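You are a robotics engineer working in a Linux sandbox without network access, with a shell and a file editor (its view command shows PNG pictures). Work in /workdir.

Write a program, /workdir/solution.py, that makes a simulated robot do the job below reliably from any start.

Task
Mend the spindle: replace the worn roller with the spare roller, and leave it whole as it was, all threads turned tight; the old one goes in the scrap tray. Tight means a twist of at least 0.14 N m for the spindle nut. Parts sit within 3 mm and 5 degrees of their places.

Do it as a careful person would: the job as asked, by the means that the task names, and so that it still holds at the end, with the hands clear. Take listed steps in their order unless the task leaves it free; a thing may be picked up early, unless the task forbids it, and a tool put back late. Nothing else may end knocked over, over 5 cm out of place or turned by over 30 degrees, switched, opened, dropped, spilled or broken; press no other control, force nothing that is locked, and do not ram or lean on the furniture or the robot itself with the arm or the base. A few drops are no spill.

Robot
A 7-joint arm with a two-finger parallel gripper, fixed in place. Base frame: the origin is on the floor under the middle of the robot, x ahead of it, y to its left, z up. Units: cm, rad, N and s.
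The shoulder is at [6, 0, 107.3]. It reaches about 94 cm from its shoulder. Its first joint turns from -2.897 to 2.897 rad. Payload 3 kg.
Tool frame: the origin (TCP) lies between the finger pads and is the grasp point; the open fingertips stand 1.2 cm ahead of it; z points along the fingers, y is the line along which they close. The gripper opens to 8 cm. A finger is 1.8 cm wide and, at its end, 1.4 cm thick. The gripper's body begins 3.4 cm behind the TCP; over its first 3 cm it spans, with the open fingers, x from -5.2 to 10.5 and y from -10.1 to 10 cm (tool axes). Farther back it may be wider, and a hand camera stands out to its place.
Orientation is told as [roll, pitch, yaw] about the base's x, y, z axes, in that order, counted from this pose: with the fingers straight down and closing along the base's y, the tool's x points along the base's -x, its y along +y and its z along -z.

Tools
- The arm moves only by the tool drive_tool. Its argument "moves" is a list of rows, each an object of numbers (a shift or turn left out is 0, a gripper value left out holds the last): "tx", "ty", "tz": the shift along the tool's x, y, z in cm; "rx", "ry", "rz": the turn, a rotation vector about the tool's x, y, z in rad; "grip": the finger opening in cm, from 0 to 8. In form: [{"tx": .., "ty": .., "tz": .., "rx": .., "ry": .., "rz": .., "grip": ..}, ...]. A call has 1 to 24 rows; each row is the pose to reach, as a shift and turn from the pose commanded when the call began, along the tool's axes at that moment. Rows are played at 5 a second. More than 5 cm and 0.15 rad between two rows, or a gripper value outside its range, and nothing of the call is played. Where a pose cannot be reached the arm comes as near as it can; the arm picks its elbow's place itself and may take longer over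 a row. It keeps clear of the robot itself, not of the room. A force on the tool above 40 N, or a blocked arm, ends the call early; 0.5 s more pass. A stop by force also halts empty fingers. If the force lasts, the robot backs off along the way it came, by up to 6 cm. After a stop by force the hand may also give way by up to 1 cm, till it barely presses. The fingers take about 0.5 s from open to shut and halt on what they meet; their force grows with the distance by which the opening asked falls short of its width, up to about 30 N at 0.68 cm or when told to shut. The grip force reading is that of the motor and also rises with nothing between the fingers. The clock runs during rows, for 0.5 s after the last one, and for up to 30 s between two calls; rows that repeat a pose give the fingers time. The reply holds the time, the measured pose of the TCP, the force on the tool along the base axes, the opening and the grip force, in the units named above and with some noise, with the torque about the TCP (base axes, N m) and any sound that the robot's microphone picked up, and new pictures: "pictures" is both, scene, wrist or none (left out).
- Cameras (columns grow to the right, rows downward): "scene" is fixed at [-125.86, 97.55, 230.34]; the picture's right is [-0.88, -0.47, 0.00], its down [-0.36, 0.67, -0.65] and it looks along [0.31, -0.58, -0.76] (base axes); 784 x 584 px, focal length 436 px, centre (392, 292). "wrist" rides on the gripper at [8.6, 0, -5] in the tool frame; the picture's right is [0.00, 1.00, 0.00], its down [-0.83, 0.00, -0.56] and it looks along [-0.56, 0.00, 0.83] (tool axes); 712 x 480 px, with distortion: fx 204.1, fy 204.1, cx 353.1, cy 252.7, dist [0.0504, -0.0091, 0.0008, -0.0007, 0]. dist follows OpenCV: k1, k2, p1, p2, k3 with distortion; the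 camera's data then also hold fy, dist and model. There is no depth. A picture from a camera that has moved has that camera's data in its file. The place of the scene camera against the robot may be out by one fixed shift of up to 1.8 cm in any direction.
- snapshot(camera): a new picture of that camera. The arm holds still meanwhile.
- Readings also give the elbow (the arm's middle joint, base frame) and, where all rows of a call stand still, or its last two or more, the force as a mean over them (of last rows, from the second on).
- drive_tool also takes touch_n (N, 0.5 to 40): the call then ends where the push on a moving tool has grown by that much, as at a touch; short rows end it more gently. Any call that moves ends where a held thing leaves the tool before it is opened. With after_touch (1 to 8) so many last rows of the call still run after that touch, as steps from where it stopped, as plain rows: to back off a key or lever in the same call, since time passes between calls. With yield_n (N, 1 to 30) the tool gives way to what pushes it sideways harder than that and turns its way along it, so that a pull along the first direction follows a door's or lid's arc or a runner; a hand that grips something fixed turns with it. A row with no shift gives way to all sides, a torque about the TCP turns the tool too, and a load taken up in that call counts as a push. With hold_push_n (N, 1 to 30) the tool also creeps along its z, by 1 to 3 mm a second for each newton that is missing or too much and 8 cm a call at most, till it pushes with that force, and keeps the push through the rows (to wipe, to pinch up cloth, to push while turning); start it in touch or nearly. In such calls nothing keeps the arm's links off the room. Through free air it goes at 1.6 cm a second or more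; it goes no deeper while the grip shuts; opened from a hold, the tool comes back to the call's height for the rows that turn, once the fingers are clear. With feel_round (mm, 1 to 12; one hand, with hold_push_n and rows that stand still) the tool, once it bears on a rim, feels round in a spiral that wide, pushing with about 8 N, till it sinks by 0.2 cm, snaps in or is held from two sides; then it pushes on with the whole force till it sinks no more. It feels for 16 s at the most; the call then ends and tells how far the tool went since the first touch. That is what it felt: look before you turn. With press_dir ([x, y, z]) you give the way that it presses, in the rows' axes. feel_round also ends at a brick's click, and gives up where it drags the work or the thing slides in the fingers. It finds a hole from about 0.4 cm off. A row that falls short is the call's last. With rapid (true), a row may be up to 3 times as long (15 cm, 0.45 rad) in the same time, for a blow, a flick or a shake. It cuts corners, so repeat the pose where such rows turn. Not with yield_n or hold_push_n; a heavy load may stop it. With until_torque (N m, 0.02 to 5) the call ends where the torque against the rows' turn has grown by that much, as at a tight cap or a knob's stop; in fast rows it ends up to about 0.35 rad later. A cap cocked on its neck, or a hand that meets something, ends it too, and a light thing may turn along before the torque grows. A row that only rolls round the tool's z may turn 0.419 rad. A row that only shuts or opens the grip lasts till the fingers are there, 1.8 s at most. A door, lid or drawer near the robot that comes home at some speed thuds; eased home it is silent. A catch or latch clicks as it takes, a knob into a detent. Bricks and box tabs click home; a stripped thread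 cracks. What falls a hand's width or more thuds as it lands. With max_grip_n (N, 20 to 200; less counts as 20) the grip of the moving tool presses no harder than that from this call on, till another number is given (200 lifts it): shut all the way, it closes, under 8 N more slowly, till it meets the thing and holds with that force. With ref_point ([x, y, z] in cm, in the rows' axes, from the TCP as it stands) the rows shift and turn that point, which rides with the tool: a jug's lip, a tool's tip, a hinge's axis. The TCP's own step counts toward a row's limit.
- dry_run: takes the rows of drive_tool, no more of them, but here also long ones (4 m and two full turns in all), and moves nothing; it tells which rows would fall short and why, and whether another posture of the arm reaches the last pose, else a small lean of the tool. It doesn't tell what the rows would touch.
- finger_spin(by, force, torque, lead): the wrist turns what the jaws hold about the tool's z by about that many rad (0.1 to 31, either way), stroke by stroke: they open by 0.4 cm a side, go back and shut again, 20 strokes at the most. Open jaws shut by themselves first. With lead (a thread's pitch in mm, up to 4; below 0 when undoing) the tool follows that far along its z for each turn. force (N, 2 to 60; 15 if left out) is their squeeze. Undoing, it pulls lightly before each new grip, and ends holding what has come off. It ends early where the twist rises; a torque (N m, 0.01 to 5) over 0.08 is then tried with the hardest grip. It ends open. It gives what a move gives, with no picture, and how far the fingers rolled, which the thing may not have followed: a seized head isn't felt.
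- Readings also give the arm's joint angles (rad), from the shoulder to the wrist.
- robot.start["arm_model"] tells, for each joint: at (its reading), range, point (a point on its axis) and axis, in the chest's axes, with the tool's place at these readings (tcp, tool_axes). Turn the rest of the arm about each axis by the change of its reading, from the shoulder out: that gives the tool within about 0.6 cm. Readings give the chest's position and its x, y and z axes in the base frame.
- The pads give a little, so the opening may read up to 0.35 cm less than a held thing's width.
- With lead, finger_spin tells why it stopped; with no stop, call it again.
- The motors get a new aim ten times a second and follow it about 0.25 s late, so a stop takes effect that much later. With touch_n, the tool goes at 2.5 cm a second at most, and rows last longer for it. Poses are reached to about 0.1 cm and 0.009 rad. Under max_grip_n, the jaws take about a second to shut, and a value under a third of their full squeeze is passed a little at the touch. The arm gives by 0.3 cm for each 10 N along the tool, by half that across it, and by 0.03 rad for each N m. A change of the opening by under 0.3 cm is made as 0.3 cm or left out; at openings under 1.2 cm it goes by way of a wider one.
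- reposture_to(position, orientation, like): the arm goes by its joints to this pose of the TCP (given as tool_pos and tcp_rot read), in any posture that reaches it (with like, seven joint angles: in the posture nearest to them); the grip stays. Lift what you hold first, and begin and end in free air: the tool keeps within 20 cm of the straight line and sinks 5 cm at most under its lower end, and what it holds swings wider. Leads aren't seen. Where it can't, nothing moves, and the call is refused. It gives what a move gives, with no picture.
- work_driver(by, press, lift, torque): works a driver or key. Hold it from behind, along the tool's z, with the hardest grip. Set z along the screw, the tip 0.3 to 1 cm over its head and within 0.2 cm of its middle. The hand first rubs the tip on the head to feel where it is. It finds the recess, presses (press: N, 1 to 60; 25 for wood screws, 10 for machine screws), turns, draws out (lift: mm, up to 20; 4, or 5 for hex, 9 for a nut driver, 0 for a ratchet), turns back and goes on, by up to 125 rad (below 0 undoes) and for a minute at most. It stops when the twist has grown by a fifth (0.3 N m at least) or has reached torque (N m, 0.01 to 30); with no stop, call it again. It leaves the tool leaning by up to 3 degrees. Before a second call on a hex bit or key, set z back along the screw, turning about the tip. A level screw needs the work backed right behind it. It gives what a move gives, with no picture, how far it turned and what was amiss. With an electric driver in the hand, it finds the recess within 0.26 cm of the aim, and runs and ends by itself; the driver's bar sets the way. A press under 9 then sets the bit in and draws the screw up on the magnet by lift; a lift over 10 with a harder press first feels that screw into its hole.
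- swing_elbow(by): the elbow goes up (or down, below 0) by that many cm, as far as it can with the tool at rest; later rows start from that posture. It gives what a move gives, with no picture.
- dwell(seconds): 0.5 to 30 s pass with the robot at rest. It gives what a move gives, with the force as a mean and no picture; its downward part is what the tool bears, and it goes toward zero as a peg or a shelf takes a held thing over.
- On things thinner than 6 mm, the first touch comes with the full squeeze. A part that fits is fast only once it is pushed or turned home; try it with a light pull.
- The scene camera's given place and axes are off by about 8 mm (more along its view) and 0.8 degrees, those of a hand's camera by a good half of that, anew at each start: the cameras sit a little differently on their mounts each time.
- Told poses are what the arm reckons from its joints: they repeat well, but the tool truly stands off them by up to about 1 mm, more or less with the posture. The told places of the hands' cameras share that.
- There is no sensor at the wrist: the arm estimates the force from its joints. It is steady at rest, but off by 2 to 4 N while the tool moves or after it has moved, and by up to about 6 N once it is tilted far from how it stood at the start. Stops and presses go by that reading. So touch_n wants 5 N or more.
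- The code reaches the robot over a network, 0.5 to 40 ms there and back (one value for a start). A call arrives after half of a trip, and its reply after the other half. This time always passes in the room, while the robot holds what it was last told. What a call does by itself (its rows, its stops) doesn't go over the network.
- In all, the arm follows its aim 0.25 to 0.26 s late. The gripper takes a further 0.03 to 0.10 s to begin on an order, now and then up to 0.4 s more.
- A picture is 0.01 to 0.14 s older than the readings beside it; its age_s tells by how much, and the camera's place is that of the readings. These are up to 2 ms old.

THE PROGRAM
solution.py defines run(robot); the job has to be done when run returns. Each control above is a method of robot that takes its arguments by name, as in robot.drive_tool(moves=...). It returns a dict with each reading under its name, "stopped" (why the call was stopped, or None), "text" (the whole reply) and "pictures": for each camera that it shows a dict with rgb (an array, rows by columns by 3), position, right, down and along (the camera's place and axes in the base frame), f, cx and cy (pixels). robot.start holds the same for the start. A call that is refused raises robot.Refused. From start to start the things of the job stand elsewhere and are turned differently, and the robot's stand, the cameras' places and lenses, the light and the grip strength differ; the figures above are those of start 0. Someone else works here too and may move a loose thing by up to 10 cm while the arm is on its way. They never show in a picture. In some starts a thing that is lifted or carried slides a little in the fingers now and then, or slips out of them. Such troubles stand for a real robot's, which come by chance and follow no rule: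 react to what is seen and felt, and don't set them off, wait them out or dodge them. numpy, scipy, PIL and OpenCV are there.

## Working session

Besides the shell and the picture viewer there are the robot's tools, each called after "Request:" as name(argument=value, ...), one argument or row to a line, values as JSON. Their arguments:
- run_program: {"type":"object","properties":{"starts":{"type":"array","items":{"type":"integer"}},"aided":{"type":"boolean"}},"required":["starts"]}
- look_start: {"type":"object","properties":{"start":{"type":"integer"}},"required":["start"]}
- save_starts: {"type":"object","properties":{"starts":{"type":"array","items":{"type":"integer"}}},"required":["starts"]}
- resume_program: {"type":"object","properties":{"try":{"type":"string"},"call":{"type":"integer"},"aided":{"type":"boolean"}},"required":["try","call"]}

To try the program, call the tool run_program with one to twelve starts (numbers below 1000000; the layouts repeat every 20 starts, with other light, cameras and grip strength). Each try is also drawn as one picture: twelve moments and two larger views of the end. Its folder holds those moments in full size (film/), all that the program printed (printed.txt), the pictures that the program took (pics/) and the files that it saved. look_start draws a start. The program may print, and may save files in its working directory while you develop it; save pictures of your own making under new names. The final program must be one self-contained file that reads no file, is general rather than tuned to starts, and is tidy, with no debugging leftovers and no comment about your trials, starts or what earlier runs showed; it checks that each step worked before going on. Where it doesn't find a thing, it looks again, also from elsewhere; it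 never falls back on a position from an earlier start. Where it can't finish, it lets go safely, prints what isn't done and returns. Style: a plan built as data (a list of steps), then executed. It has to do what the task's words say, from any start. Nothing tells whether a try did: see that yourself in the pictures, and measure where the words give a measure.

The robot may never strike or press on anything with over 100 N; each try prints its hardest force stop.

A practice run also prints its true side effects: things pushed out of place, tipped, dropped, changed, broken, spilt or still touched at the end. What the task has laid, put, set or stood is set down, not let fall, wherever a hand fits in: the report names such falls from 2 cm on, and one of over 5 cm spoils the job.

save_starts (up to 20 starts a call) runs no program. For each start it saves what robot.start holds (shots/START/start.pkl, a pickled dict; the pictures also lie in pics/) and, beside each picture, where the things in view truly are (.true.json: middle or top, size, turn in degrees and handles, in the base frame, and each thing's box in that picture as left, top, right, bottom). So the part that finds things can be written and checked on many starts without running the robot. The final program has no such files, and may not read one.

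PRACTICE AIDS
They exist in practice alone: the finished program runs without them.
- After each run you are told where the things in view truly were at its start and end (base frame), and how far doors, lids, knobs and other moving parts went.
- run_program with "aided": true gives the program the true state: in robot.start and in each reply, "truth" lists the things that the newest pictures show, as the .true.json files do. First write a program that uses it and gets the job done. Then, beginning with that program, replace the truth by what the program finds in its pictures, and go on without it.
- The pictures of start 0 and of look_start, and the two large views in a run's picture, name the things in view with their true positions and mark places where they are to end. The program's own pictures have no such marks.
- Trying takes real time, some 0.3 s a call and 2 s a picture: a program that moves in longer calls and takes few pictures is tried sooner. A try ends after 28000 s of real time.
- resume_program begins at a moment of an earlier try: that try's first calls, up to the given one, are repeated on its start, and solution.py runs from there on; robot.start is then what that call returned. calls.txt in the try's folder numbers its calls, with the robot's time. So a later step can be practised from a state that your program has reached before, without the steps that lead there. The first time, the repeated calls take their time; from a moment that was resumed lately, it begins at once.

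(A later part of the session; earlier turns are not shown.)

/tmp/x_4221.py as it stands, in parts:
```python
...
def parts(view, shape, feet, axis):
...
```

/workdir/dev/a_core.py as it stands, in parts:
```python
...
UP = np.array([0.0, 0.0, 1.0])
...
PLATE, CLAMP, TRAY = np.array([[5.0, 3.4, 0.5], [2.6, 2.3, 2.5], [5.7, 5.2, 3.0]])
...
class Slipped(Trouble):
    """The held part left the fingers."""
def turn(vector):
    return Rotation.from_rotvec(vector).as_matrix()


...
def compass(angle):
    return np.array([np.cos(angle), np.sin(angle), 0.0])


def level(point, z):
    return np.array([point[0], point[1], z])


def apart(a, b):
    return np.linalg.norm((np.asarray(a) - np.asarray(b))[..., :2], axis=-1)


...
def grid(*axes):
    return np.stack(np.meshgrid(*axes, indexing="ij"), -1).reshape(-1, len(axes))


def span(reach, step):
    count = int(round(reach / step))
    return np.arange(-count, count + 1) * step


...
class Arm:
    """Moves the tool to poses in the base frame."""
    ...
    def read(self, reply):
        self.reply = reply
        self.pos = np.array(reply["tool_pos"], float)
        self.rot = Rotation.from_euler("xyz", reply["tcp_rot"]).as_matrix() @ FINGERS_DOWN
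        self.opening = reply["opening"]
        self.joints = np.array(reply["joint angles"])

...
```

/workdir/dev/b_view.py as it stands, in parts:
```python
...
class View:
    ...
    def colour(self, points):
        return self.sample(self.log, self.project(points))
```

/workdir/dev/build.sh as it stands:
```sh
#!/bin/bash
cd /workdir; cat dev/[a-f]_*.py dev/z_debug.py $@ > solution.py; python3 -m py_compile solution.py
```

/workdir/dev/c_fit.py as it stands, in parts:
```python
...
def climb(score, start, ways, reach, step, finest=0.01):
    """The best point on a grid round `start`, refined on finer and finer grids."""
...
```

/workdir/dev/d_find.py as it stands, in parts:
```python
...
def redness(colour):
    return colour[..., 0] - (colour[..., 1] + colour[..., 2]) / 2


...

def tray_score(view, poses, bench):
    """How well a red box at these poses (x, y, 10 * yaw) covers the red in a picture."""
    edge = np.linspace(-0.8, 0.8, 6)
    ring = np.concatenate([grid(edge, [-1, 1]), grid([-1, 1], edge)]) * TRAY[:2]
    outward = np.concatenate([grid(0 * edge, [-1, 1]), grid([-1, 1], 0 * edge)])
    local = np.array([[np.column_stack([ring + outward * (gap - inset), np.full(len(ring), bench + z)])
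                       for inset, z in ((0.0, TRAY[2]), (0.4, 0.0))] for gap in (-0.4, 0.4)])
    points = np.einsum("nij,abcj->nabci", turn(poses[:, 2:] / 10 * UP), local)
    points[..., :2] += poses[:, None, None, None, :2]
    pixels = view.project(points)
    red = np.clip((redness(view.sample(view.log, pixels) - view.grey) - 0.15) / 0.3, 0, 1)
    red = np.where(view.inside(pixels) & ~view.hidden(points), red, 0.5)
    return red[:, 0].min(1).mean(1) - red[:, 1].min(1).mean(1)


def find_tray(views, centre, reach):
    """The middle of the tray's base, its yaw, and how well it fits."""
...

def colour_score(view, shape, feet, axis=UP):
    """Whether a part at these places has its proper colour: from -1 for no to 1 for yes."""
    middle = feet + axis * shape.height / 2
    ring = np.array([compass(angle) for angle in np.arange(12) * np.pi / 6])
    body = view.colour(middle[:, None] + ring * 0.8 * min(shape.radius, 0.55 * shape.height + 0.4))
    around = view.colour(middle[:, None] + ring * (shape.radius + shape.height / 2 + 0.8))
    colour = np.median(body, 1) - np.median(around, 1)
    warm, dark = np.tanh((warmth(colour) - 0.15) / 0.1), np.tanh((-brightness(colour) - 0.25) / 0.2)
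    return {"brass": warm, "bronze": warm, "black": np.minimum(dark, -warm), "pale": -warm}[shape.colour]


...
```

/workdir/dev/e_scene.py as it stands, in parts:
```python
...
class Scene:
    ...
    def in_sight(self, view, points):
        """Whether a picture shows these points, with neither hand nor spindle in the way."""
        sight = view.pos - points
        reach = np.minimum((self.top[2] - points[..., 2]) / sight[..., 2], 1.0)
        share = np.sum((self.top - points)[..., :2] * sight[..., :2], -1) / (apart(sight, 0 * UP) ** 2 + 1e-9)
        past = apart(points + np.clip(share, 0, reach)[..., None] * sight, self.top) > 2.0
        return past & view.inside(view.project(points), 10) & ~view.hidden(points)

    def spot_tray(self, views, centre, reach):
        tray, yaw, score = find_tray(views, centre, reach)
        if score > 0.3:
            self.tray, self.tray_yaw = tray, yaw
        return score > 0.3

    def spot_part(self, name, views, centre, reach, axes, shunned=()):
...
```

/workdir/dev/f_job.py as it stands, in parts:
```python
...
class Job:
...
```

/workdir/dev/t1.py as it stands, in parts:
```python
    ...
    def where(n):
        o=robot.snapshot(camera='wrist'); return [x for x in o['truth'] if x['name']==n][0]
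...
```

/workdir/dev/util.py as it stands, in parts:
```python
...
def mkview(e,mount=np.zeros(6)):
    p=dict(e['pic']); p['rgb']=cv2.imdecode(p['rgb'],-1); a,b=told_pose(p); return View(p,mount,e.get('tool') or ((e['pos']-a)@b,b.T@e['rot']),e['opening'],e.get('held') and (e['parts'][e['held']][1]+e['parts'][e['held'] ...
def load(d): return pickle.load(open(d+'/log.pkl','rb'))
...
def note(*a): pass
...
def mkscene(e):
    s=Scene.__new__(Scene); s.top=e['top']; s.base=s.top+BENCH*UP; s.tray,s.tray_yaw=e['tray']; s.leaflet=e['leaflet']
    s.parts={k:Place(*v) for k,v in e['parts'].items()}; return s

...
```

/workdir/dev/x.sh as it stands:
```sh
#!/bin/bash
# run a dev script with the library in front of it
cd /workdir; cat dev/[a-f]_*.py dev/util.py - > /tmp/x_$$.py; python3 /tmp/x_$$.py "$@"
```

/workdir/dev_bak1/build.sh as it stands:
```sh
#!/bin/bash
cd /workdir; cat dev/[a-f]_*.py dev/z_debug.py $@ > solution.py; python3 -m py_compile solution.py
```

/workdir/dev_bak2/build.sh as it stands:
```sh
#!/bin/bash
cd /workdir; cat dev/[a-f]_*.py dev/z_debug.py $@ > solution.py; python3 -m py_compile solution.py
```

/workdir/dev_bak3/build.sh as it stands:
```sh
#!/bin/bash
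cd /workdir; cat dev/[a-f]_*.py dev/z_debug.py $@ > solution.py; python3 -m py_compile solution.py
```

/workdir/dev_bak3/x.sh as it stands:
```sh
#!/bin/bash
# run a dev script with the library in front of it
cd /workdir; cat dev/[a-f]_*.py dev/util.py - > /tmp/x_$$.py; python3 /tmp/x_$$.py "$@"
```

View /tmp/m.png

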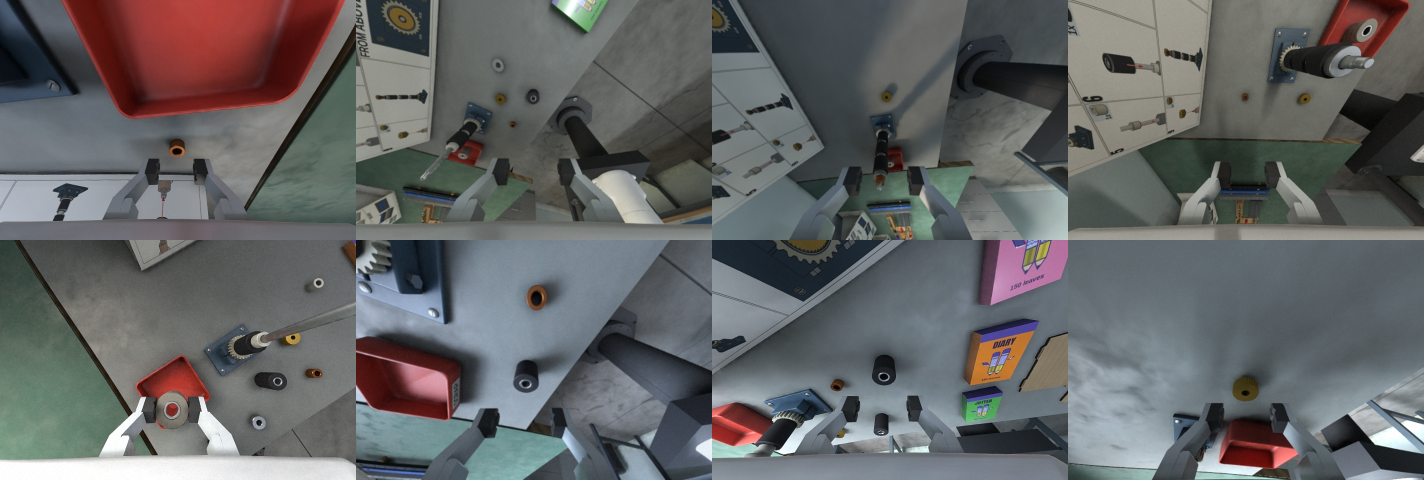

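```bash
cd /workdir; python3 - <<'EOF'
def sub(f,a,b,n=1):
    s=open(f).read(); assert s.count(a)>=1,(f,a); s=s.replace(a,b,n); open(f,'w').write(s)
s=open('dev/d_find.py').read()
i=s.index('def tray_score'); j=s.index('def colour_score')
s=s[:i]+'''def tray_score(view, poses, bench, in_sight):
    """How well a red box at these poses (x, y, 10 * yaw) covers the red in a picture."""
    edge = np.linspace(-0.8, 0.8, 6)
    ring = np.concatenate([grid(edge, [-1, 1]), grid([-1, 1], edge)]) * TRAY[:2]
    outward = np.concatenate([grid(0 * edge, [-1, 1]), grid([-1, 1], 0 * edge)])
    local = np.array([[np.column_stack([ring + outward * (gap - inset), np.full(len(ring), bench + z)])
                       for inset, z in ((0.0, TRAY[2]), (0.4, 0.0))] for gap in (-0.4, 0.4)])
    points = np.einsum("nij,abcj->nabci", turn(poses[:, 2:] / 10 * UP), local)
    points[..., :2] += poses[:, None, None, None, :2]
    red = np.clip((redness(view.colour(points) - view.grey) - 0.15) / 0.3, 0, 1)
    red = np.where(in_sight(view, points), red, 0.5)
    return red[:, 0].min(1).mean(1) - red[:, 1].min(1).mean(1)


def reddest_spot(views, centre, reach, in_sight):
    spots = centre + grid(span(reach, 1.0), span(reach, 1.0), [1.5])
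    points = spots[:, None] + grid(span(3.6, 1.8), span(3.6, 1.8), [0.0])
    red = sum(np.mean(np.where(in_sight(view, points), redness(view.colour(points) - view.grey) > 0.3, 0.3), 1)
              for view in views)
    return spots[np.argmax(ndimage.uniform_filter(red.reshape(2 * round(reach) + 1, -1), 3))]


'''+s[j:]
open('dev/d_find.py','w').write(s)
sub('dev/e_scene.py','''        tray, yaw, score = find_tray(views, centre, reach)
        if score > 0.3:
            self.tray, self.tray_yaw = tray, yaw
        return score > 0.3
''','''        """Whether the tray shows near a point. Its known place holds unless another fits clearly better."""
        def score(poses):
            return np.mean([tray_score(view, poses, self.base[2], self.in_sight) for view in views], 0)

        spot = reddest_spot(views, centre, reach, self.in_sight)
        pose, best = climb(score, np.r_[spot[:2], 0.0], np.eye(3), (3.0, 3.0, 16), 0.6, 0.1)
        least = 0.3
        if self.tray is not None:
            near, fit = climb(score, np.r_[self.tray[:2], 10 * self.tray_yaw], np.eye(3), 0.4, 0.2, 0.1)
            if fit > best - 0.2:
                pose, best, least = near, fit, 0.5
        if best > least:
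            self.tray, self.tray_yaw = level(pose, self.base[2]), pose[2] / 10
        return best > 0.3
''')
EOF
dev/x.sh <<'EOF'
import collections
res=collections.defaultdict(list)
rng=np.random.default_rng(0)
t0=time.time()
for d in sorted(glob.glob('runs/018_*')):
    log=load(d)['log']
    for i,e in enumerate(log):
        if e['parts'] is None or e['tray'][0] is None or e['tag'] in ('confirm','seen_on_spindle'): continue
        t=[t for t in e['truth'] or [] if t['name']=='scrap tray']
        if not t: continue
        c=np.array(t[0].get('centre',t[0].get('top')))
        v=mkview(e,e['mount']); s=mkscene(e)
        if e['tag'] in('scrap',) or s.in_sight(v,s.tray):
            s.tray=level(c,s.base[2]); s.tray_yaw=log[-1]['tray'][1]
            ok=s.spot_tray([v],s.tray,14); e1=apart(s.tray,c)
            s.tray=level(c,s.base[2])+rng.uniform(2,10)*compass(rng.uniform(0,7)); s.tray_yaw+=rng.uniform(-.4,.4)
            ok2=s.spot_tray([v],s.tray,14); e2=apart(s.tray,c)
            res[e['tag']].append((e1,e2,ok,ok2))
            if e1>0.7 or e2>1 or not ok: print(d,i,e['tag'],round(e1,2),round(e2,2),ok,ok2,e['pos'][2])
for k,v in res.items():
    v=np.array(v,float); print(k,len(v),np.percentile(v[:,0],[50,90,100]),np.percentile(v[:,1],[50,90,100]),v[:,2:].mean(0))
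print(time.time()-t0)
EOF
```

```text
runs/018_start0 32 take_off 0.0 2.99 False False 97.85
runs/018_start14 28 take_off 0.0 2.59 False False 97.8
runs/018_start15 25 take_off 0.0 2.9 True False 97.89
runs/018_start18 45 pick 0.0 1.32 False True 97.8
runs/018_start7 25 take_off 0.0 4.05 False False 97.86
runs/018_start7 28 take_off 0.0 6.64 False False 97.94
take_off 46 [0.141 0.262 0.447] [0.173 1.487 6.64 ] [0.913 0.891]
park 35 [0.2   0.336 0.51 ] [0.2   0.313 0.594] [1. 1.]
scrap 34 [0.171 0.447 0.583] [0.134 0.238 0.319] [1. 1.]
pick 41 [0.2   0.316 0.412] [0.214 0.381 1.324] [0.976 1.   ]
vantages 13 [0.224 0.313 0.412] [0.206 0.364 0.442] [1. 1.]
96.93911862373352
```

```bash
cd /workdir; cat > dev/h_drop.py <<'EOF'

# ---- development only: forced drops
_RNG=np.random.default_rng(); _S=dict(count=None,n={})
_close=Job.close_on
def _cl(self,name,tilt,well):
    _close(self,name,tilt,well)
    on_spindle=apart(self.arm.pos,self.scene.top)<2
    _S['count']=None
    if _S['n'].get((name,on_spindle),0)<1 and _RNG.random()<0.75:
        _S['count']=int(_RNG.integers(1,22 if on_spindle else 30)); _S['key']=(name,on_spindle)
Job.close_on=_cl
_call2=Arm.call
def _c2(self,control,**k):
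    job=JOB[0]
    if control=='drive_tool' and job and job.held and self.held_width>0 and _S['count']:
        rows=k['moves']
        for i,r in enumerate(rows):
            p=self.aim_pos+self.aim_rot@np.array([r['tx'],r['ty'],r['tz']])
            foot=p+self.aim_rot@job.scene.parts[job.held].foot
            if foot[2]>job.scene.top[2]+0.2 or (apart(foot,job.scene.top)>2 and p[2]>job.scene.base[2]+12):
                _S['count']-=1
                if _S['count']==0:
                    rows[i]['grip']=self.held_width+1.5; k['moves']=rows[:i+3]
                    _S['n'][_S['key']]=_S['n'].get(_S['key'],0)+1
                    _call2(self,control,**k)
                    note('FORCED',job.held,foot-job.scene.top)
                    raise Slipped('forced')
    return _call2(self,control,**k)
Arm.call=_c2
EOF
dev/build.sh dev/h_drop.py
```

```text
(no output)
```

Request:
run_program(
  starts=[2,3,4,5,6,10,11,16,17,19],
  aided=true,
)

```text
start 2: the program ran to its end; ended at 1066 s after 430 calls; force stops 0; side effects: sp worn was dropped, not set down; picture: runs/019_start2/film.png
truly, at the start (base frame, cm): rubber roller middle [0.0, 70.2, 79.3], turned 0.0 degrees; spare roller middle [10.5, 75.7, 75.7], turned 52.0 degrees; rubber roller middle [0.0, 70.2, 88.5], turned 0.0 degrees; spindle nut middle [0.0, 70.2, 93.1], turned 0.0 degrees; worn roller middle [0.0, 70.2, 83.9], turned 0.0 degrees; scrap tray top [-0.9, 59.4, 74.4], turned -162.0 degrees; jotter middle [34.5, 59.7, 74.8], turned 3.0 degrees
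truly, at the end (base frame, cm): rubber roller middle [0.0, 70.2, 79.3], turned 0.0 degrees; spare roller middle [0.0, 70.2, 83.9], turned -81.0 degrees; rubber roller middle [0.0, 70.2, 88.5], turned -15.0 degrees; steel collar middle [0.0, 70.2, 90.7], turned 51.0 degrees; bronze bush middle [0.0, 70.2, 91.8], turned 24.0 degrees; spindle nut middle [0.0, 70.2, 93.1], turned 81.0 degrees; worn roller middle [-4.2, 59.3, 76.0], turned -79.0 degrees; scrap tray top [-1.0, 59.4, 74.4], turned -162.0 degrees; scrap tray middle [-1.0, 59.4, 75.5], turned -162.0 degrees
truly, parts that move: brown mailer left inner wall turns from 90 (shut) to 0 (open) degrees: 0 at the start, 0 to 0 on the way, 0 at the end; brown mailer left wall top turns from 90 (shut) to 0 (open) degrees: 0 at the start, 0 to 0 on the way, 0 at the end; brown mailer left outer wall turns from 90 (shut) to 0 (open) degrees: -0 at the start, -0 to -0 on the way, -0 at the end
The spindle is mended.

start 3: the program ran to its end; ended at 548 s after 199 calls; force stops 0; side effects: sp worn was dropped, not set down; picture: runs/019_start3/film.png
truly, at the start (base frame, cm): rubber roller middle [63.8, 35.5, 79.3], turned -45.0 degrees; spare roller middle [54.4, 42.9, 75.7], turned -141.0 degrees; rubber roller middle [63.8, 35.5, 88.5], turned -45.0 degrees; steel collar middle [63.8, 35.5, 90.7], turned -45.0 degrees; bronze bush middle [63.8, 35.5, 91.8], turned -45.0 degrees; spindle nut middle [63.8, 35.5, 93.1], turned -45.0 degrees; worn roller middle [63.8, 35.5, 83.9], turned -45.0 degrees; scrap tray top [78.1, 26.9, 74.4], turned -145.0 degrees
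truly, at the end (base frame, cm): rubber roller middle [63.8, 35.5, 79.3], turned -45.0 degrees; nylon spacer middle [63.8, 35.5, 81.6], turned -45.0 degrees; spare roller middle [54.4, 42.9, 75.7], turned -141.0 degrees; nylon spacer middle [47.2, 37.0, 74.6], turned -50.0 degrees; rubber roller middle [55.3, 31.4, 75.7], turned -45.0 degrees; steel collar middle [67.8, 50.4, 74.5], turned -160.0 degrees; bronze bush middle [61.0, 19.5, 74.6], turned -54.0 degrees; spindle nut middle [59.0, 28.7, 74.7], turned -154.0 degrees; worn roller middle [48.4, 32.2, 75.6], turned -69.0 degrees; scrap tray top [78.1, 26.9, 74.4], turned -145.0 degrees; scrap tray middle [78.1, 26.9, 75.5], turned -145.0 degrees
truly, parts that move: brown mailer left inner wall turns from 90 (shut) to 0 (open) degrees: 0 at the start, 0 to 0 on the way, 0 at the end
Stopped: there is no room for the hand at the worn roller. Not done: put the worn roller in the tray; fit the spare roller; put back the spacer; put back the upper roller; put back the collar; put back the bush; screw the nut tight; check the tray; take the hand away

start 4: the program ran to its end; ended at 500 s after 184 calls; force stops 0; side effects: sp worn was dropped, not set down; picture: runs/019_start4/film.png
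truly, at the start (base frame, cm): rubber roller middle [63.8, 42.6, 79.3], turned -45.0 degrees; spare roller middle [68.0, 49.4, 75.7], turned 29.0 degrees; rubber roller middle [63.8, 42.6, 88.5], turned -45.0 degrees; steel collar middle [63.8, 42.6, 90.7], turned -45.0 degrees; bronze bush middle [63.8, 42.6, 91.8], turned -45.0 degrees; spindle nut middle [63.8, 42.6, 93.1], turned -45.0 degrees; worn roller middle [63.8, 42.6, 83.9], turned -45.0 degrees; scrap tray top [53.2, 53.2, 74.4], turned -45.0 degrees
truly, at the end (base frame, cm): rubber roller middle [63.8, 42.6, 79.3], turned -45.0 degrees; nylon spacer middle [63.8, 42.6, 81.6], turned -45.0 degrees; spare roller middle [68.0, 49.4, 75.7], turned 29.0 degrees; nylon spacer middle [50.7, 39.6, 74.6], turned -8.0 degrees; rubber roller middle [63.8, 26.1, 75.7], turned -45.0 degrees; steel collar middle [68.2, 33.9, 74.5], turned -54.0 degrees; bronze bush middle [56.4, 33.6, 74.6], turned -23.0 degrees; spindle nut middle [68.2, 37.5, 74.7], turned 79.0 degrees; worn roller middle [37.6, 56.6, 75.6], turned 75.0 degrees; scrap tray top [53.2, 53.2, 74.4], turned -45.0 degrees; scrap tray middle [53.2, 53.2, 75.5], turned -45.0 degrees; pin carrier middle [29.1, 87.8, 75.6], turned 45.0 degrees
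truly, parts that move: brown mailer left inner wall turns from 90 (shut) to 0 (open) degrees: 0 at the start, 0 to 0 on the way, 0 at the end; brown mailer left outer wall turns from 90 (shut) to 0 (open) degrees: -0 at the start, -0 to -0 on the way, -0 at the end; brown mailer left wall top turns from 90 (shut) to 0 (open) degrees: 0 at the start, 0 to 0 on the way, 0 at the end
Stopped: there is no room for the hand at the worn roller. Not done: put the worn roller in the tray; fit the spare roller; put back the spacer; put back the upper roller; put back the collar; put back the bush; screw the nut tight; check the tray; take the hand away

start 5: the program ran to its end; ended at 503 s after 177 calls; force stops 0; side effects: sp spacer1 on the floor; picture: runs/019_start5/film.png
truly, at the start (base frame, cm): rubber roller middle [35.5, 63.8, 79.3], turned -45.0 degrees; spare roller middle [46.4, 53.9, 75.7], turned -108.0 degrees; rubber roller middle [35.5, 63.8, 88.5], turned -45.0 degrees; steel collar middle [35.5, 63.8, 90.7], turned -45.0 degrees; bronze bush middle [35.5, 63.8, 91.8], turned -45.0 degrees; spindle nut middle [35.5, 63.8, 93.1], turned -45.0 degrees; worn roller middle [35.5, 63.8, 83.9], turned -45.0 degrees; scrap tray top [24.9, 74.4, 74.4], turned -45.0 degrees
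truly, at the end (base frame, cm): rubber roller middle [35.5, 63.8, 79.3], turned -45.0 degrees; nylon spacer middle [35.5, 63.8, 81.6], turned -45.0 degrees; spare roller middle [46.4, 53.9, 75.7], turned -108.0 degrees; rubber roller middle [20.5, 59.4, 75.7], turned -45.0 degrees; steel collar middle [35.5, 51.8, 74.5], turned -92.0 degrees; spindle nut middle [28.0, 54.8, 74.7], turned 52.0 degrees; worn roller middle [35.5, 63.8, 83.9], turned -45.0 degrees; scrap tray top [24.9, 74.4, 74.4], turned -45.0 degrees; scrap tray middle [24.9, 74.4, 75.5], turned -45.0 degrees; jotter middle [52.5, 32.0, 74.8], turned -42.0 degrees; diary middle [60.8, 40.3, 74.8], turned -47.0 degrees
truly, parts that move: brown mailer left inner wall turns from 90 (shut) to 0 (open) degrees: 0 at the start, 0 to 0 on the way, 0 at the end; brown mailer left wall top turns from 90 (shut) to 0 (open) degrees: 0 at the start, 0 to 0 on the way, 0 at the end; brown mailer left outer wall turns from 90 (shut) to 0 (open) degrees: -0 at the start, -0 to -0 on the way, -0 at the end; brown mailer left front ear turns from 90 (shut) to 0 (open) degrees: -0 at the start, -0 to -0 on the way, -0 at the end
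Stopped: there is no room for the hand at the spacer. Not done: take off the spacer; put the worn roller in the tray; fit the spare roller; put back the spacer; put back the upper roller; put back the collar; put back the bush; screw the nut tight; check the tray; take the hand away

start 6: the program ran to its end; ended at 996 s after 436 calls; force stops 4, the hardest at 55 N; side effects: sp collar on the floor; picture: runs/019_start6/film.png
truly, at the start (base frame, cm): rubber roller middle [20.0, 70.2, 79.3], turned 0.0 degrees; nylon spacer middle [20.0, 70.2, 81.6], turned 0.0 degrees; spare roller middle [9.0, 71.4, 75.7], turned -105.0 degrees; nylon spacer middle [20.0, 70.2, 86.2], turned 0.0 degrees; rubber roller middle [20.0, 70.2, 88.5], turned 0.0 degrees; steel collar middle [20.0, 70.2, 90.7], turned 0.0 degrees; bronze bush middle [20.0, 70.2, 91.8], turned 0.0 degrees; spindle nut middle [20.0, 70.2, 93.1], turned 0.0 degrees; worn roller middle [20.0, 70.2, 83.9], turned 0.0 degrees; scrap tray top [36.7, 72.5, 74.4], turned 154.0 degrees
truly, at the end (base frame, cm): rubber roller middle [20.0, 70.2, 79.3], turned 0.0 degrees; spare roller middle [20.0, 70.2, 83.9], turned -115.0 degrees; rubber roller middle [20.1, 70.2, 88.5], turned 6.0 degrees; steel collar middle [102.7, 60.6, 0.5], turned -86.0 degrees; worn roller middle [36.8, 72.4, 76.1], turned 13.0 degrees; scrap tray top [36.7, 72.6, 74.4], turned 154.0 degrees; jotter middle [55.1, 60.6, 74.8], turned 3.0 degrees; diary middle [54.5, 71.5, 74.8], turned -2.0 degrees; brown mailer left inner wall middle [64.3, 66.6, 74.1], turned to 0.0 degrees (shut 90.0, open 0.0); brown mailer left wall top middle [67.8, 66.6, 74.1], turned to 0.0 degrees (shut 90.0, open 0.0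); brown mailer left outer wall middle [71.4, 66.6, 74.1], turned to -0.0 degrees (shut 90.0, open 0.0); brown mailer left front ear middle [72.4, 57.6, 74.1], turned to -0.0 degrees (shut 90.0, open 0.0); scrap tray middle [36.7, 72.6, 75.5], turned 154.0 degrees; planner middle [54.5, 83.3, 74.8], turned 4.0 degrees; brown mailer left back ear middle [72.4, 75.6, 74.1], turned to 0.0 degrees (shut 90.0, open 0.0); brown mailer front wall middle [84.5, 57.5, 74.1], turned to 0.0 degrees (shut 90.0, open 0.0)
truly, parts that move: brown mailer left inner wall turns from 90 (shut) to 0 (open) degrees: 0 at the start, 0 to 0 on the way, 0 at the end; brown mailer left wall top turns from 90 (shut) to 0 (open) degrees: 0 at the start, 0 to 0 on the way, 0 at the end; brown mailer left outer wall turns from 90 (shut) to 0 (open) degrees: -0 at the start, -0 to -0 on the way, -0 at the end; brown mailer left front ear turns from 90 (shut) to 0 (open) degrees: -0 at the start, -0 to -0 on the way, -0 at the end; brown mailer left back ear turns from 90 (shut) to 0 (open) degrees: 0 at the start, 0 to 0 on the way, 0 at the end; brown mailer left lid wing turns from 90 (shut) to 0 (open) degrees: 0 at the start, 0 to 0 on the way, 0 at the end; brown mailer front wall turns from 90 (shut) to 0 (open) degrees: 0 at the start, 0 to 0 on the way, 0 at the end
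Stopped: the arm met something. Not done: put back the collar; put back the bush; screw the nut tight; check the tray; take the hand away

start 10: the program ran to its end; ended at 919 s after 387 calls; force stops 0; side effects: none; picture: runs/019_start10/film.png
truly, at the start (base frame, cm): rubber roller middle [35.5, 56.7, 79.3], turned -45.0 degrees; spare roller middle [50.1, 44.9, 75.7], turned 6.0 degrees; rubber roller middle [35.5, 56.7, 88.5], turned -45.0 degrees; steel collar middle [35.5, 56.7, 90.7], turned -45.0 degrees; bronze bush middle [35.5, 56.7, 91.8], turned -45.0 degrees; spindle nut middle [35.5, 56.7, 93.1], turned -45.0 degrees; worn roller middle [35.5, 56.7, 83.9], turned -45.0 degrees; scrap tray top [24.9, 67.3, 74.4], turned -45.0 degrees
truly, at the end (base frame, cm): rubber roller middle [35.5, 56.7, 79.3], turned -45.0 degrees; spare roller middle [35.5, 56.7, 83.9], turned 23.0 degrees; rubber roller middle [35.5, 56.7, 88.5], turned -45.0 degrees; steel collar middle [35.5, 56.7, 90.7], turned -123.0 degrees; spindle nut middle [39.2, 49.1, 74.7], turned 80.0 degrees; worn roller middle [24.6, 67.2, 76.1], turned -33.0 degrees; scrap tray top [24.9, 67.3, 74.4], turned -45.0 degrees; scrap tray middle [24.9, 67.3, 75.5], turned -45.0 degrees; leaflet middle [58.7, 68.4, 87.3], turned -44.0 degrees
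truly, parts that move: brown mailer left inner wall turns from 90 (shut) to 0 (open) degrees: 0 at the start, 0 to 0 on the way, 0 at the end; brown mailer left wall top turns from 90 (shut) to 0 (open) degrees: 0 at the start, 0 to 0 on the way, 0 at the end; brown mailer left outer wall turns from 90 (shut) to 0 (open) degrees: -0 at the start, -0 to -0 on the way, -0 at the end; brown mailer left back ear turns from 90 (shut) to 0 (open) degrees: 0 at the start, 0 to 0 on the way, 0 at the end; brown mailer left front ear turns from 90 (shut) to 0 (open) degrees: -0 at the start, -0 to -0 on the way, -0 at the end
Stopped: there is no room for the hand at the bush. Not done: put back the bush; screw the nut tight; check the tray; take the hand away

start 11: the program ran to its end; ended at 513 s after 193 calls; force stops 0; side effects: sp worn was dropped, not set down; picture: runs/019_start11/film.png
truly, at the start (base frame, cm): rubber roller middle [28.4, 56.7, 79.3], turned -45.0 degrees; spare roller middle [26.7, 70.8, 75.7], turned 58.0 degrees; rubber roller middle [28.4, 56.7, 88.5], turned -45.0 degrees; steel collar middle [28.4, 56.7, 90.7], turned -45.0 degrees; bronze bush middle [28.4, 56.7, 91.8], turned -45.0 degrees; spindle nut middle [28.4, 56.7, 93.1], turned -45.0 degrees; worn roller middle [28.4, 56.7, 83.9], turned -45.0 degrees; scrap tray top [17.8, 67.3, 74.4], turned -45.0 degrees
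truly, at the end (base frame, cm): rubber roller middle [28.4, 56.7, 79.3], turned -45.0 degrees; spare roller middle [26.7, 70.8, 75.7], turned 58.0 degrees; nylon spacer middle [15.0, 53.8, 74.6], turned -46.0 degrees; rubber roller middle [22.5, 47.7, 75.7], turned -45.0 degrees; steel collar middle [43.4, 49.2, 74.5], turned -45.0 degrees; bronze bush middle [36.2, 52.8, 74.6], turned -45.0 degrees; spindle nut middle [36.0, 50.4, 74.7], turned -9.0 degrees; worn roller middle [26.9, 39.3, 75.7], turned -71.0 degrees; scrap tray top [17.8, 67.3, 74.4], turned -45.0 degrees; jotter middle [45.4, 24.9, 74.8], turned -42.0 degrees; diary middle [53.7, 33.2, 74.8], turned -47.0 degrees; brown mailer left inner wall middle [57.2, 22.9, 74.1], turned to 0.0 degrees (shut 90.0, open 0.0); planner middle [62.1, 41.6, 74.8], turned -41.0 degrees; brown mailer left wall top middle [59.7, 20.4, 74.1], turned to 0.0 degrees (shut 90.0, open 0.0)
truly, parts that move: brown mailer left inner wall turns from 90 (shut) to 0 (open) degrees: 0 at the start, 0 to 0 on the way, 0 at the end; brown mailer left wall top turns from 90 (shut) to 0 (open) degrees: 0 at the start, 0 to 0 on the way, 0 at the end; brown mailer left outer wall turns from 90 (shut) to 0 (open) degrees: -0 at the start, -0 to -0 on the way, -0 at the end; brown mailer left back ear turns from 90 (shut) to 0 (open) degrees: 0 at the start, 0 to 0 on the way, 0 at the end; brown mailer left lid wing turns from 90 (shut) to 0 (open) degrees: 0 at the start, 0 to 0 on the way, 0 at the end; brown mailer left front ear turns from 90 (shut) to 0 (open) degrees: -0 at the start, -0 to -0 on the way, -0 at the end
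Stopped: there is no room for the hand at the worn roller. Not done: put the worn roller in the tray; fit the spare roller; put back the spacer; put back the upper roller; put back the collar; put back the bush; screw the nut tight; check the tray; take the hand away

start 16: the program ran to its end; ended at 898 s after 320 calls; force stops 0; side effects: sp roller2 on the floor; picture: runs/019_start16/film.png
truly, at the start (base frame, cm): rubber roller middle [53.2, 60.2, 79.3], turned -45.0 degrees; spare roller middle [55.9, 42.3, 75.7], turned -66.0 degrees; rubber roller middle [53.2, 60.2, 88.5], turned -45.0 degrees; steel collar middle [53.2, 60.2, 90.7], turned -45.0 degrees; bronze bush middle [53.2, 60.2, 91.8], turned -45.0 degrees; spindle nut middle [53.2, 60.2, 93.1], turned -45.0 degrees; worn roller middle [53.2, 60.2, 83.9], turned -45.0 degrees; scrap tray top [42.6, 70.9, 74.4], turned -45.0 degrees
truly, at the end (base frame, cm): rubber roller middle [53.2, 60.2, 79.3], turned -45.0 degrees; spare roller middle [53.1, 60.2, 83.9], turned -54.0 degrees; nylon spacer middle [53.1, 60.2, 86.2], turned -44.0 degrees; rubber roller middle [-121.0, 23.5, 1.7], turned -122.0 degrees; steel collar middle [41.2, 52.8, 74.5], turned -65.0 degrees; bronze bush middle [59.1, 51.3, 74.6], turned -102.0 degrees; spindle nut middle [47.3, 49.8, 74.7], turned -50.0 degrees; worn roller middle [42.5, 70.7, 76.1], turned -23.0 degrees; scrap tray top [42.6, 70.9, 74.4], turned -45.0 degrees; leaflet middle [79.1, 79.8, 87.3], turned -45.0 degrees; scrap tray middle [42.6, 70.9, 75.5], turned -45.0 degrees; diary middle [78.5, 36.8, 74.8], turned -47.0 degrees; planner middle [86.8, 45.1, 74.8], turned -41.0 degrees
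truly, parts that move: brown mailer left inner wall turns from 90 (shut) to 0 (open) degrees: 0 at the start, 0 to 0 on the way, 0 at the end; brown mailer left wall top turns from 90 (shut) to 0 (open) degrees: 0 at the start, 0 to 0 on the way, 0 at the end; brown mailer left outer wall turns from 90 (shut) to 0 (open) degrees: -0 at the start, -0 to -0 on the way, -0 at the end; brown mailer left back ear turns from 90 (shut) to 0 (open) degrees: 0 at the start, 0 to 0 on the way, 0 at the end; brown mailer left lid wing turns from 90 (shut) to 0 (open) degrees: 0 at the start, 0 to 0 on the way, 0 at the end; brown mailer left front ear turns from 90 (shut) to 0 (open) degrees: -0 at the start, -0 to -0 on the way, -0 at the end
Stopped: there is no room for the hand at the upper roller. Not done: put back the upper roller; put back the collar; put back the bush; screw the nut tight; check the tray; take the hand away

start 17: the program ran to its end; ended at 471 s after 159 calls; force stops 0; side effects: none; picture: runs/019_start17/film.png
truly, at the start (base frame, cm): rubber roller middle [28.4, 70.9, 79.3], turned -45.0 degrees; spare roller middle [25.5, 53.8, 75.7], turned -122.0 degrees; rubber roller middle [28.4, 70.9, 88.5], turned -45.0 degrees; steel collar middle [28.4, 70.9, 90.7], turned -45.0 degrees; bronze bush middle [28.4, 70.9, 91.8], turned -45.0 degrees; spindle nut middle [28.4, 70.9, 93.1], turned -45.0 degrees; worn roller middle [28.4, 70.9, 83.9], turned -45.0 degrees; scrap tray top [17.8, 81.5, 74.4], turned -45.0 degrees
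truly, at the end (base frame, cm): rubber roller middle [28.4, 70.9, 79.3], turned -45.0 degrees; spare roller middle [25.5, 53.8, 75.7], turned -122.0 degrees; nylon spacer middle [31.5, 64.6, 74.9], turned -14.0 degrees; rubber roller middle [11.9, 67.9, 75.7], turned -45.0 degrees; steel collar middle [19.5, 61.9, 74.5], turned -68.0 degrees; bronze bush middle [39.0, 64.9, 74.6], turned -45.0 degrees; spindle nut middle [32.0, 67.8, 75.3], turned -8.0 degrees; worn roller middle [28.4, 70.8, 83.9], turned -45.0 degrees; scrap tray top [17.8, 81.5, 74.4], turned -45.0 degrees; scrap tray middle [17.8, 81.5, 75.5], turned -45.0 degrees; diary middle [53.7, 47.4, 74.8], turned -47.0 degrees; jotter middle [45.4, 39.0, 74.8], turned -42.0 degrees; planner middle [62.1, 55.7, 74.8], turned -41.0 degrees
truly, parts that move: brown mailer left inner wall turns from 90 (shut) to 0 (open) degrees: 0 at the start, 0 to 0 on the way, 0 at the end; brown mailer left wall top turns from 90 (shut) to 0 (open) degrees: 0 at the start, 0 to 0 on the way, 0 at the end; brown mailer left outer wall turns from 90 (shut) to 0 (open) degrees: -0 at the start, -0 to -0 on the way, -0 at the end
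Stopped: there is no room for the hand at the spacer. Not done: take off the spacer; put the worn roller in the tray; fit the spare roller; put back the spacer; put back the upper roller; put back the collar; put back the bush; screw the nut tight; check the tray; take the hand away

start 19: the program ran to its end; ended at 544 s after 172 calls; force stops 0; side effects: none; picture: runs/019_start19/film.png
truly, at the start (base frame, cm): rubber roller middle [49.6, 49.6, 79.3], turned -45.0 degrees; spare roller middle [61.1, 35.7, 75.7], turned -34.0 degrees; rubber roller middle [49.6, 49.6, 88.5], turned -45.0 degrees; steel collar middle [49.6, 49.6, 90.7], turned -45.0 degrees; bronze bush middle [49.6, 49.6, 91.8], turned -45.0 degrees; spindle nut middle [49.6, 49.6, 93.1], turned -45.0 degrees; worn roller middle [49.6, 49.6, 83.9], turned -45.0 degrees; scrap tray top [39.0, 60.2, 74.4], turned -45.0 degrees
truly, at the end (base frame, cm): rubber roller middle [49.6, 49.6, 79.3], turned -45.0 degrees; spare roller middle [61.1, 35.7, 75.7], turned -34.0 degrees; nylon spacer middle [49.6, 49.6, 86.2], turned -45.0 degrees; rubber roller middle [8.5, 49.9, 75.7], turned -37.0 degrees; steel collar middle [38.8, 45.7, 74.5], turned 18.0 degrees; bronze bush middle [45.0, 38.7, 74.6], turned 2.0 degrees; spindle nut middle [54.2, 38.1, 74.7], turned -38.0 degrees; worn roller middle [49.6, 49.6, 83.9], turned -45.0 degrees; scrap tray top [39.0, 60.2, 74.4], turned -45.0 degrees; scrap tray middle [39.0, 60.2, 75.5], turned -45.0 degrees; leaflet middle [75.2, 65.7, 87.3], turned -47.0 degrees
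truly, parts that move: brown mailer left inner wall turns from 90 (shut) to 0 (open) degrees: 0 at the start, 0 to 0 on the way, 0 at the end; brown mailer left wall top turns from 90 (shut) to 0 (open) degrees: 0 at the start, 0 to 0 on the way, 0 at the end; brown mailer left outer wall turns from 90 (shut) to 0 (open) degrees: -0 at the start, -0 to -0 on the way, -0 at the end
Stopped: there is no room for the hand at the upper roller. Not done: take off the upper roller; take off the spacer; put the worn roller in the tray; fit the spare roller; put back the spacer; put back the upper roller; put back the collar; put back the bush; screw the nut tight; check the tray; take the hand away
```

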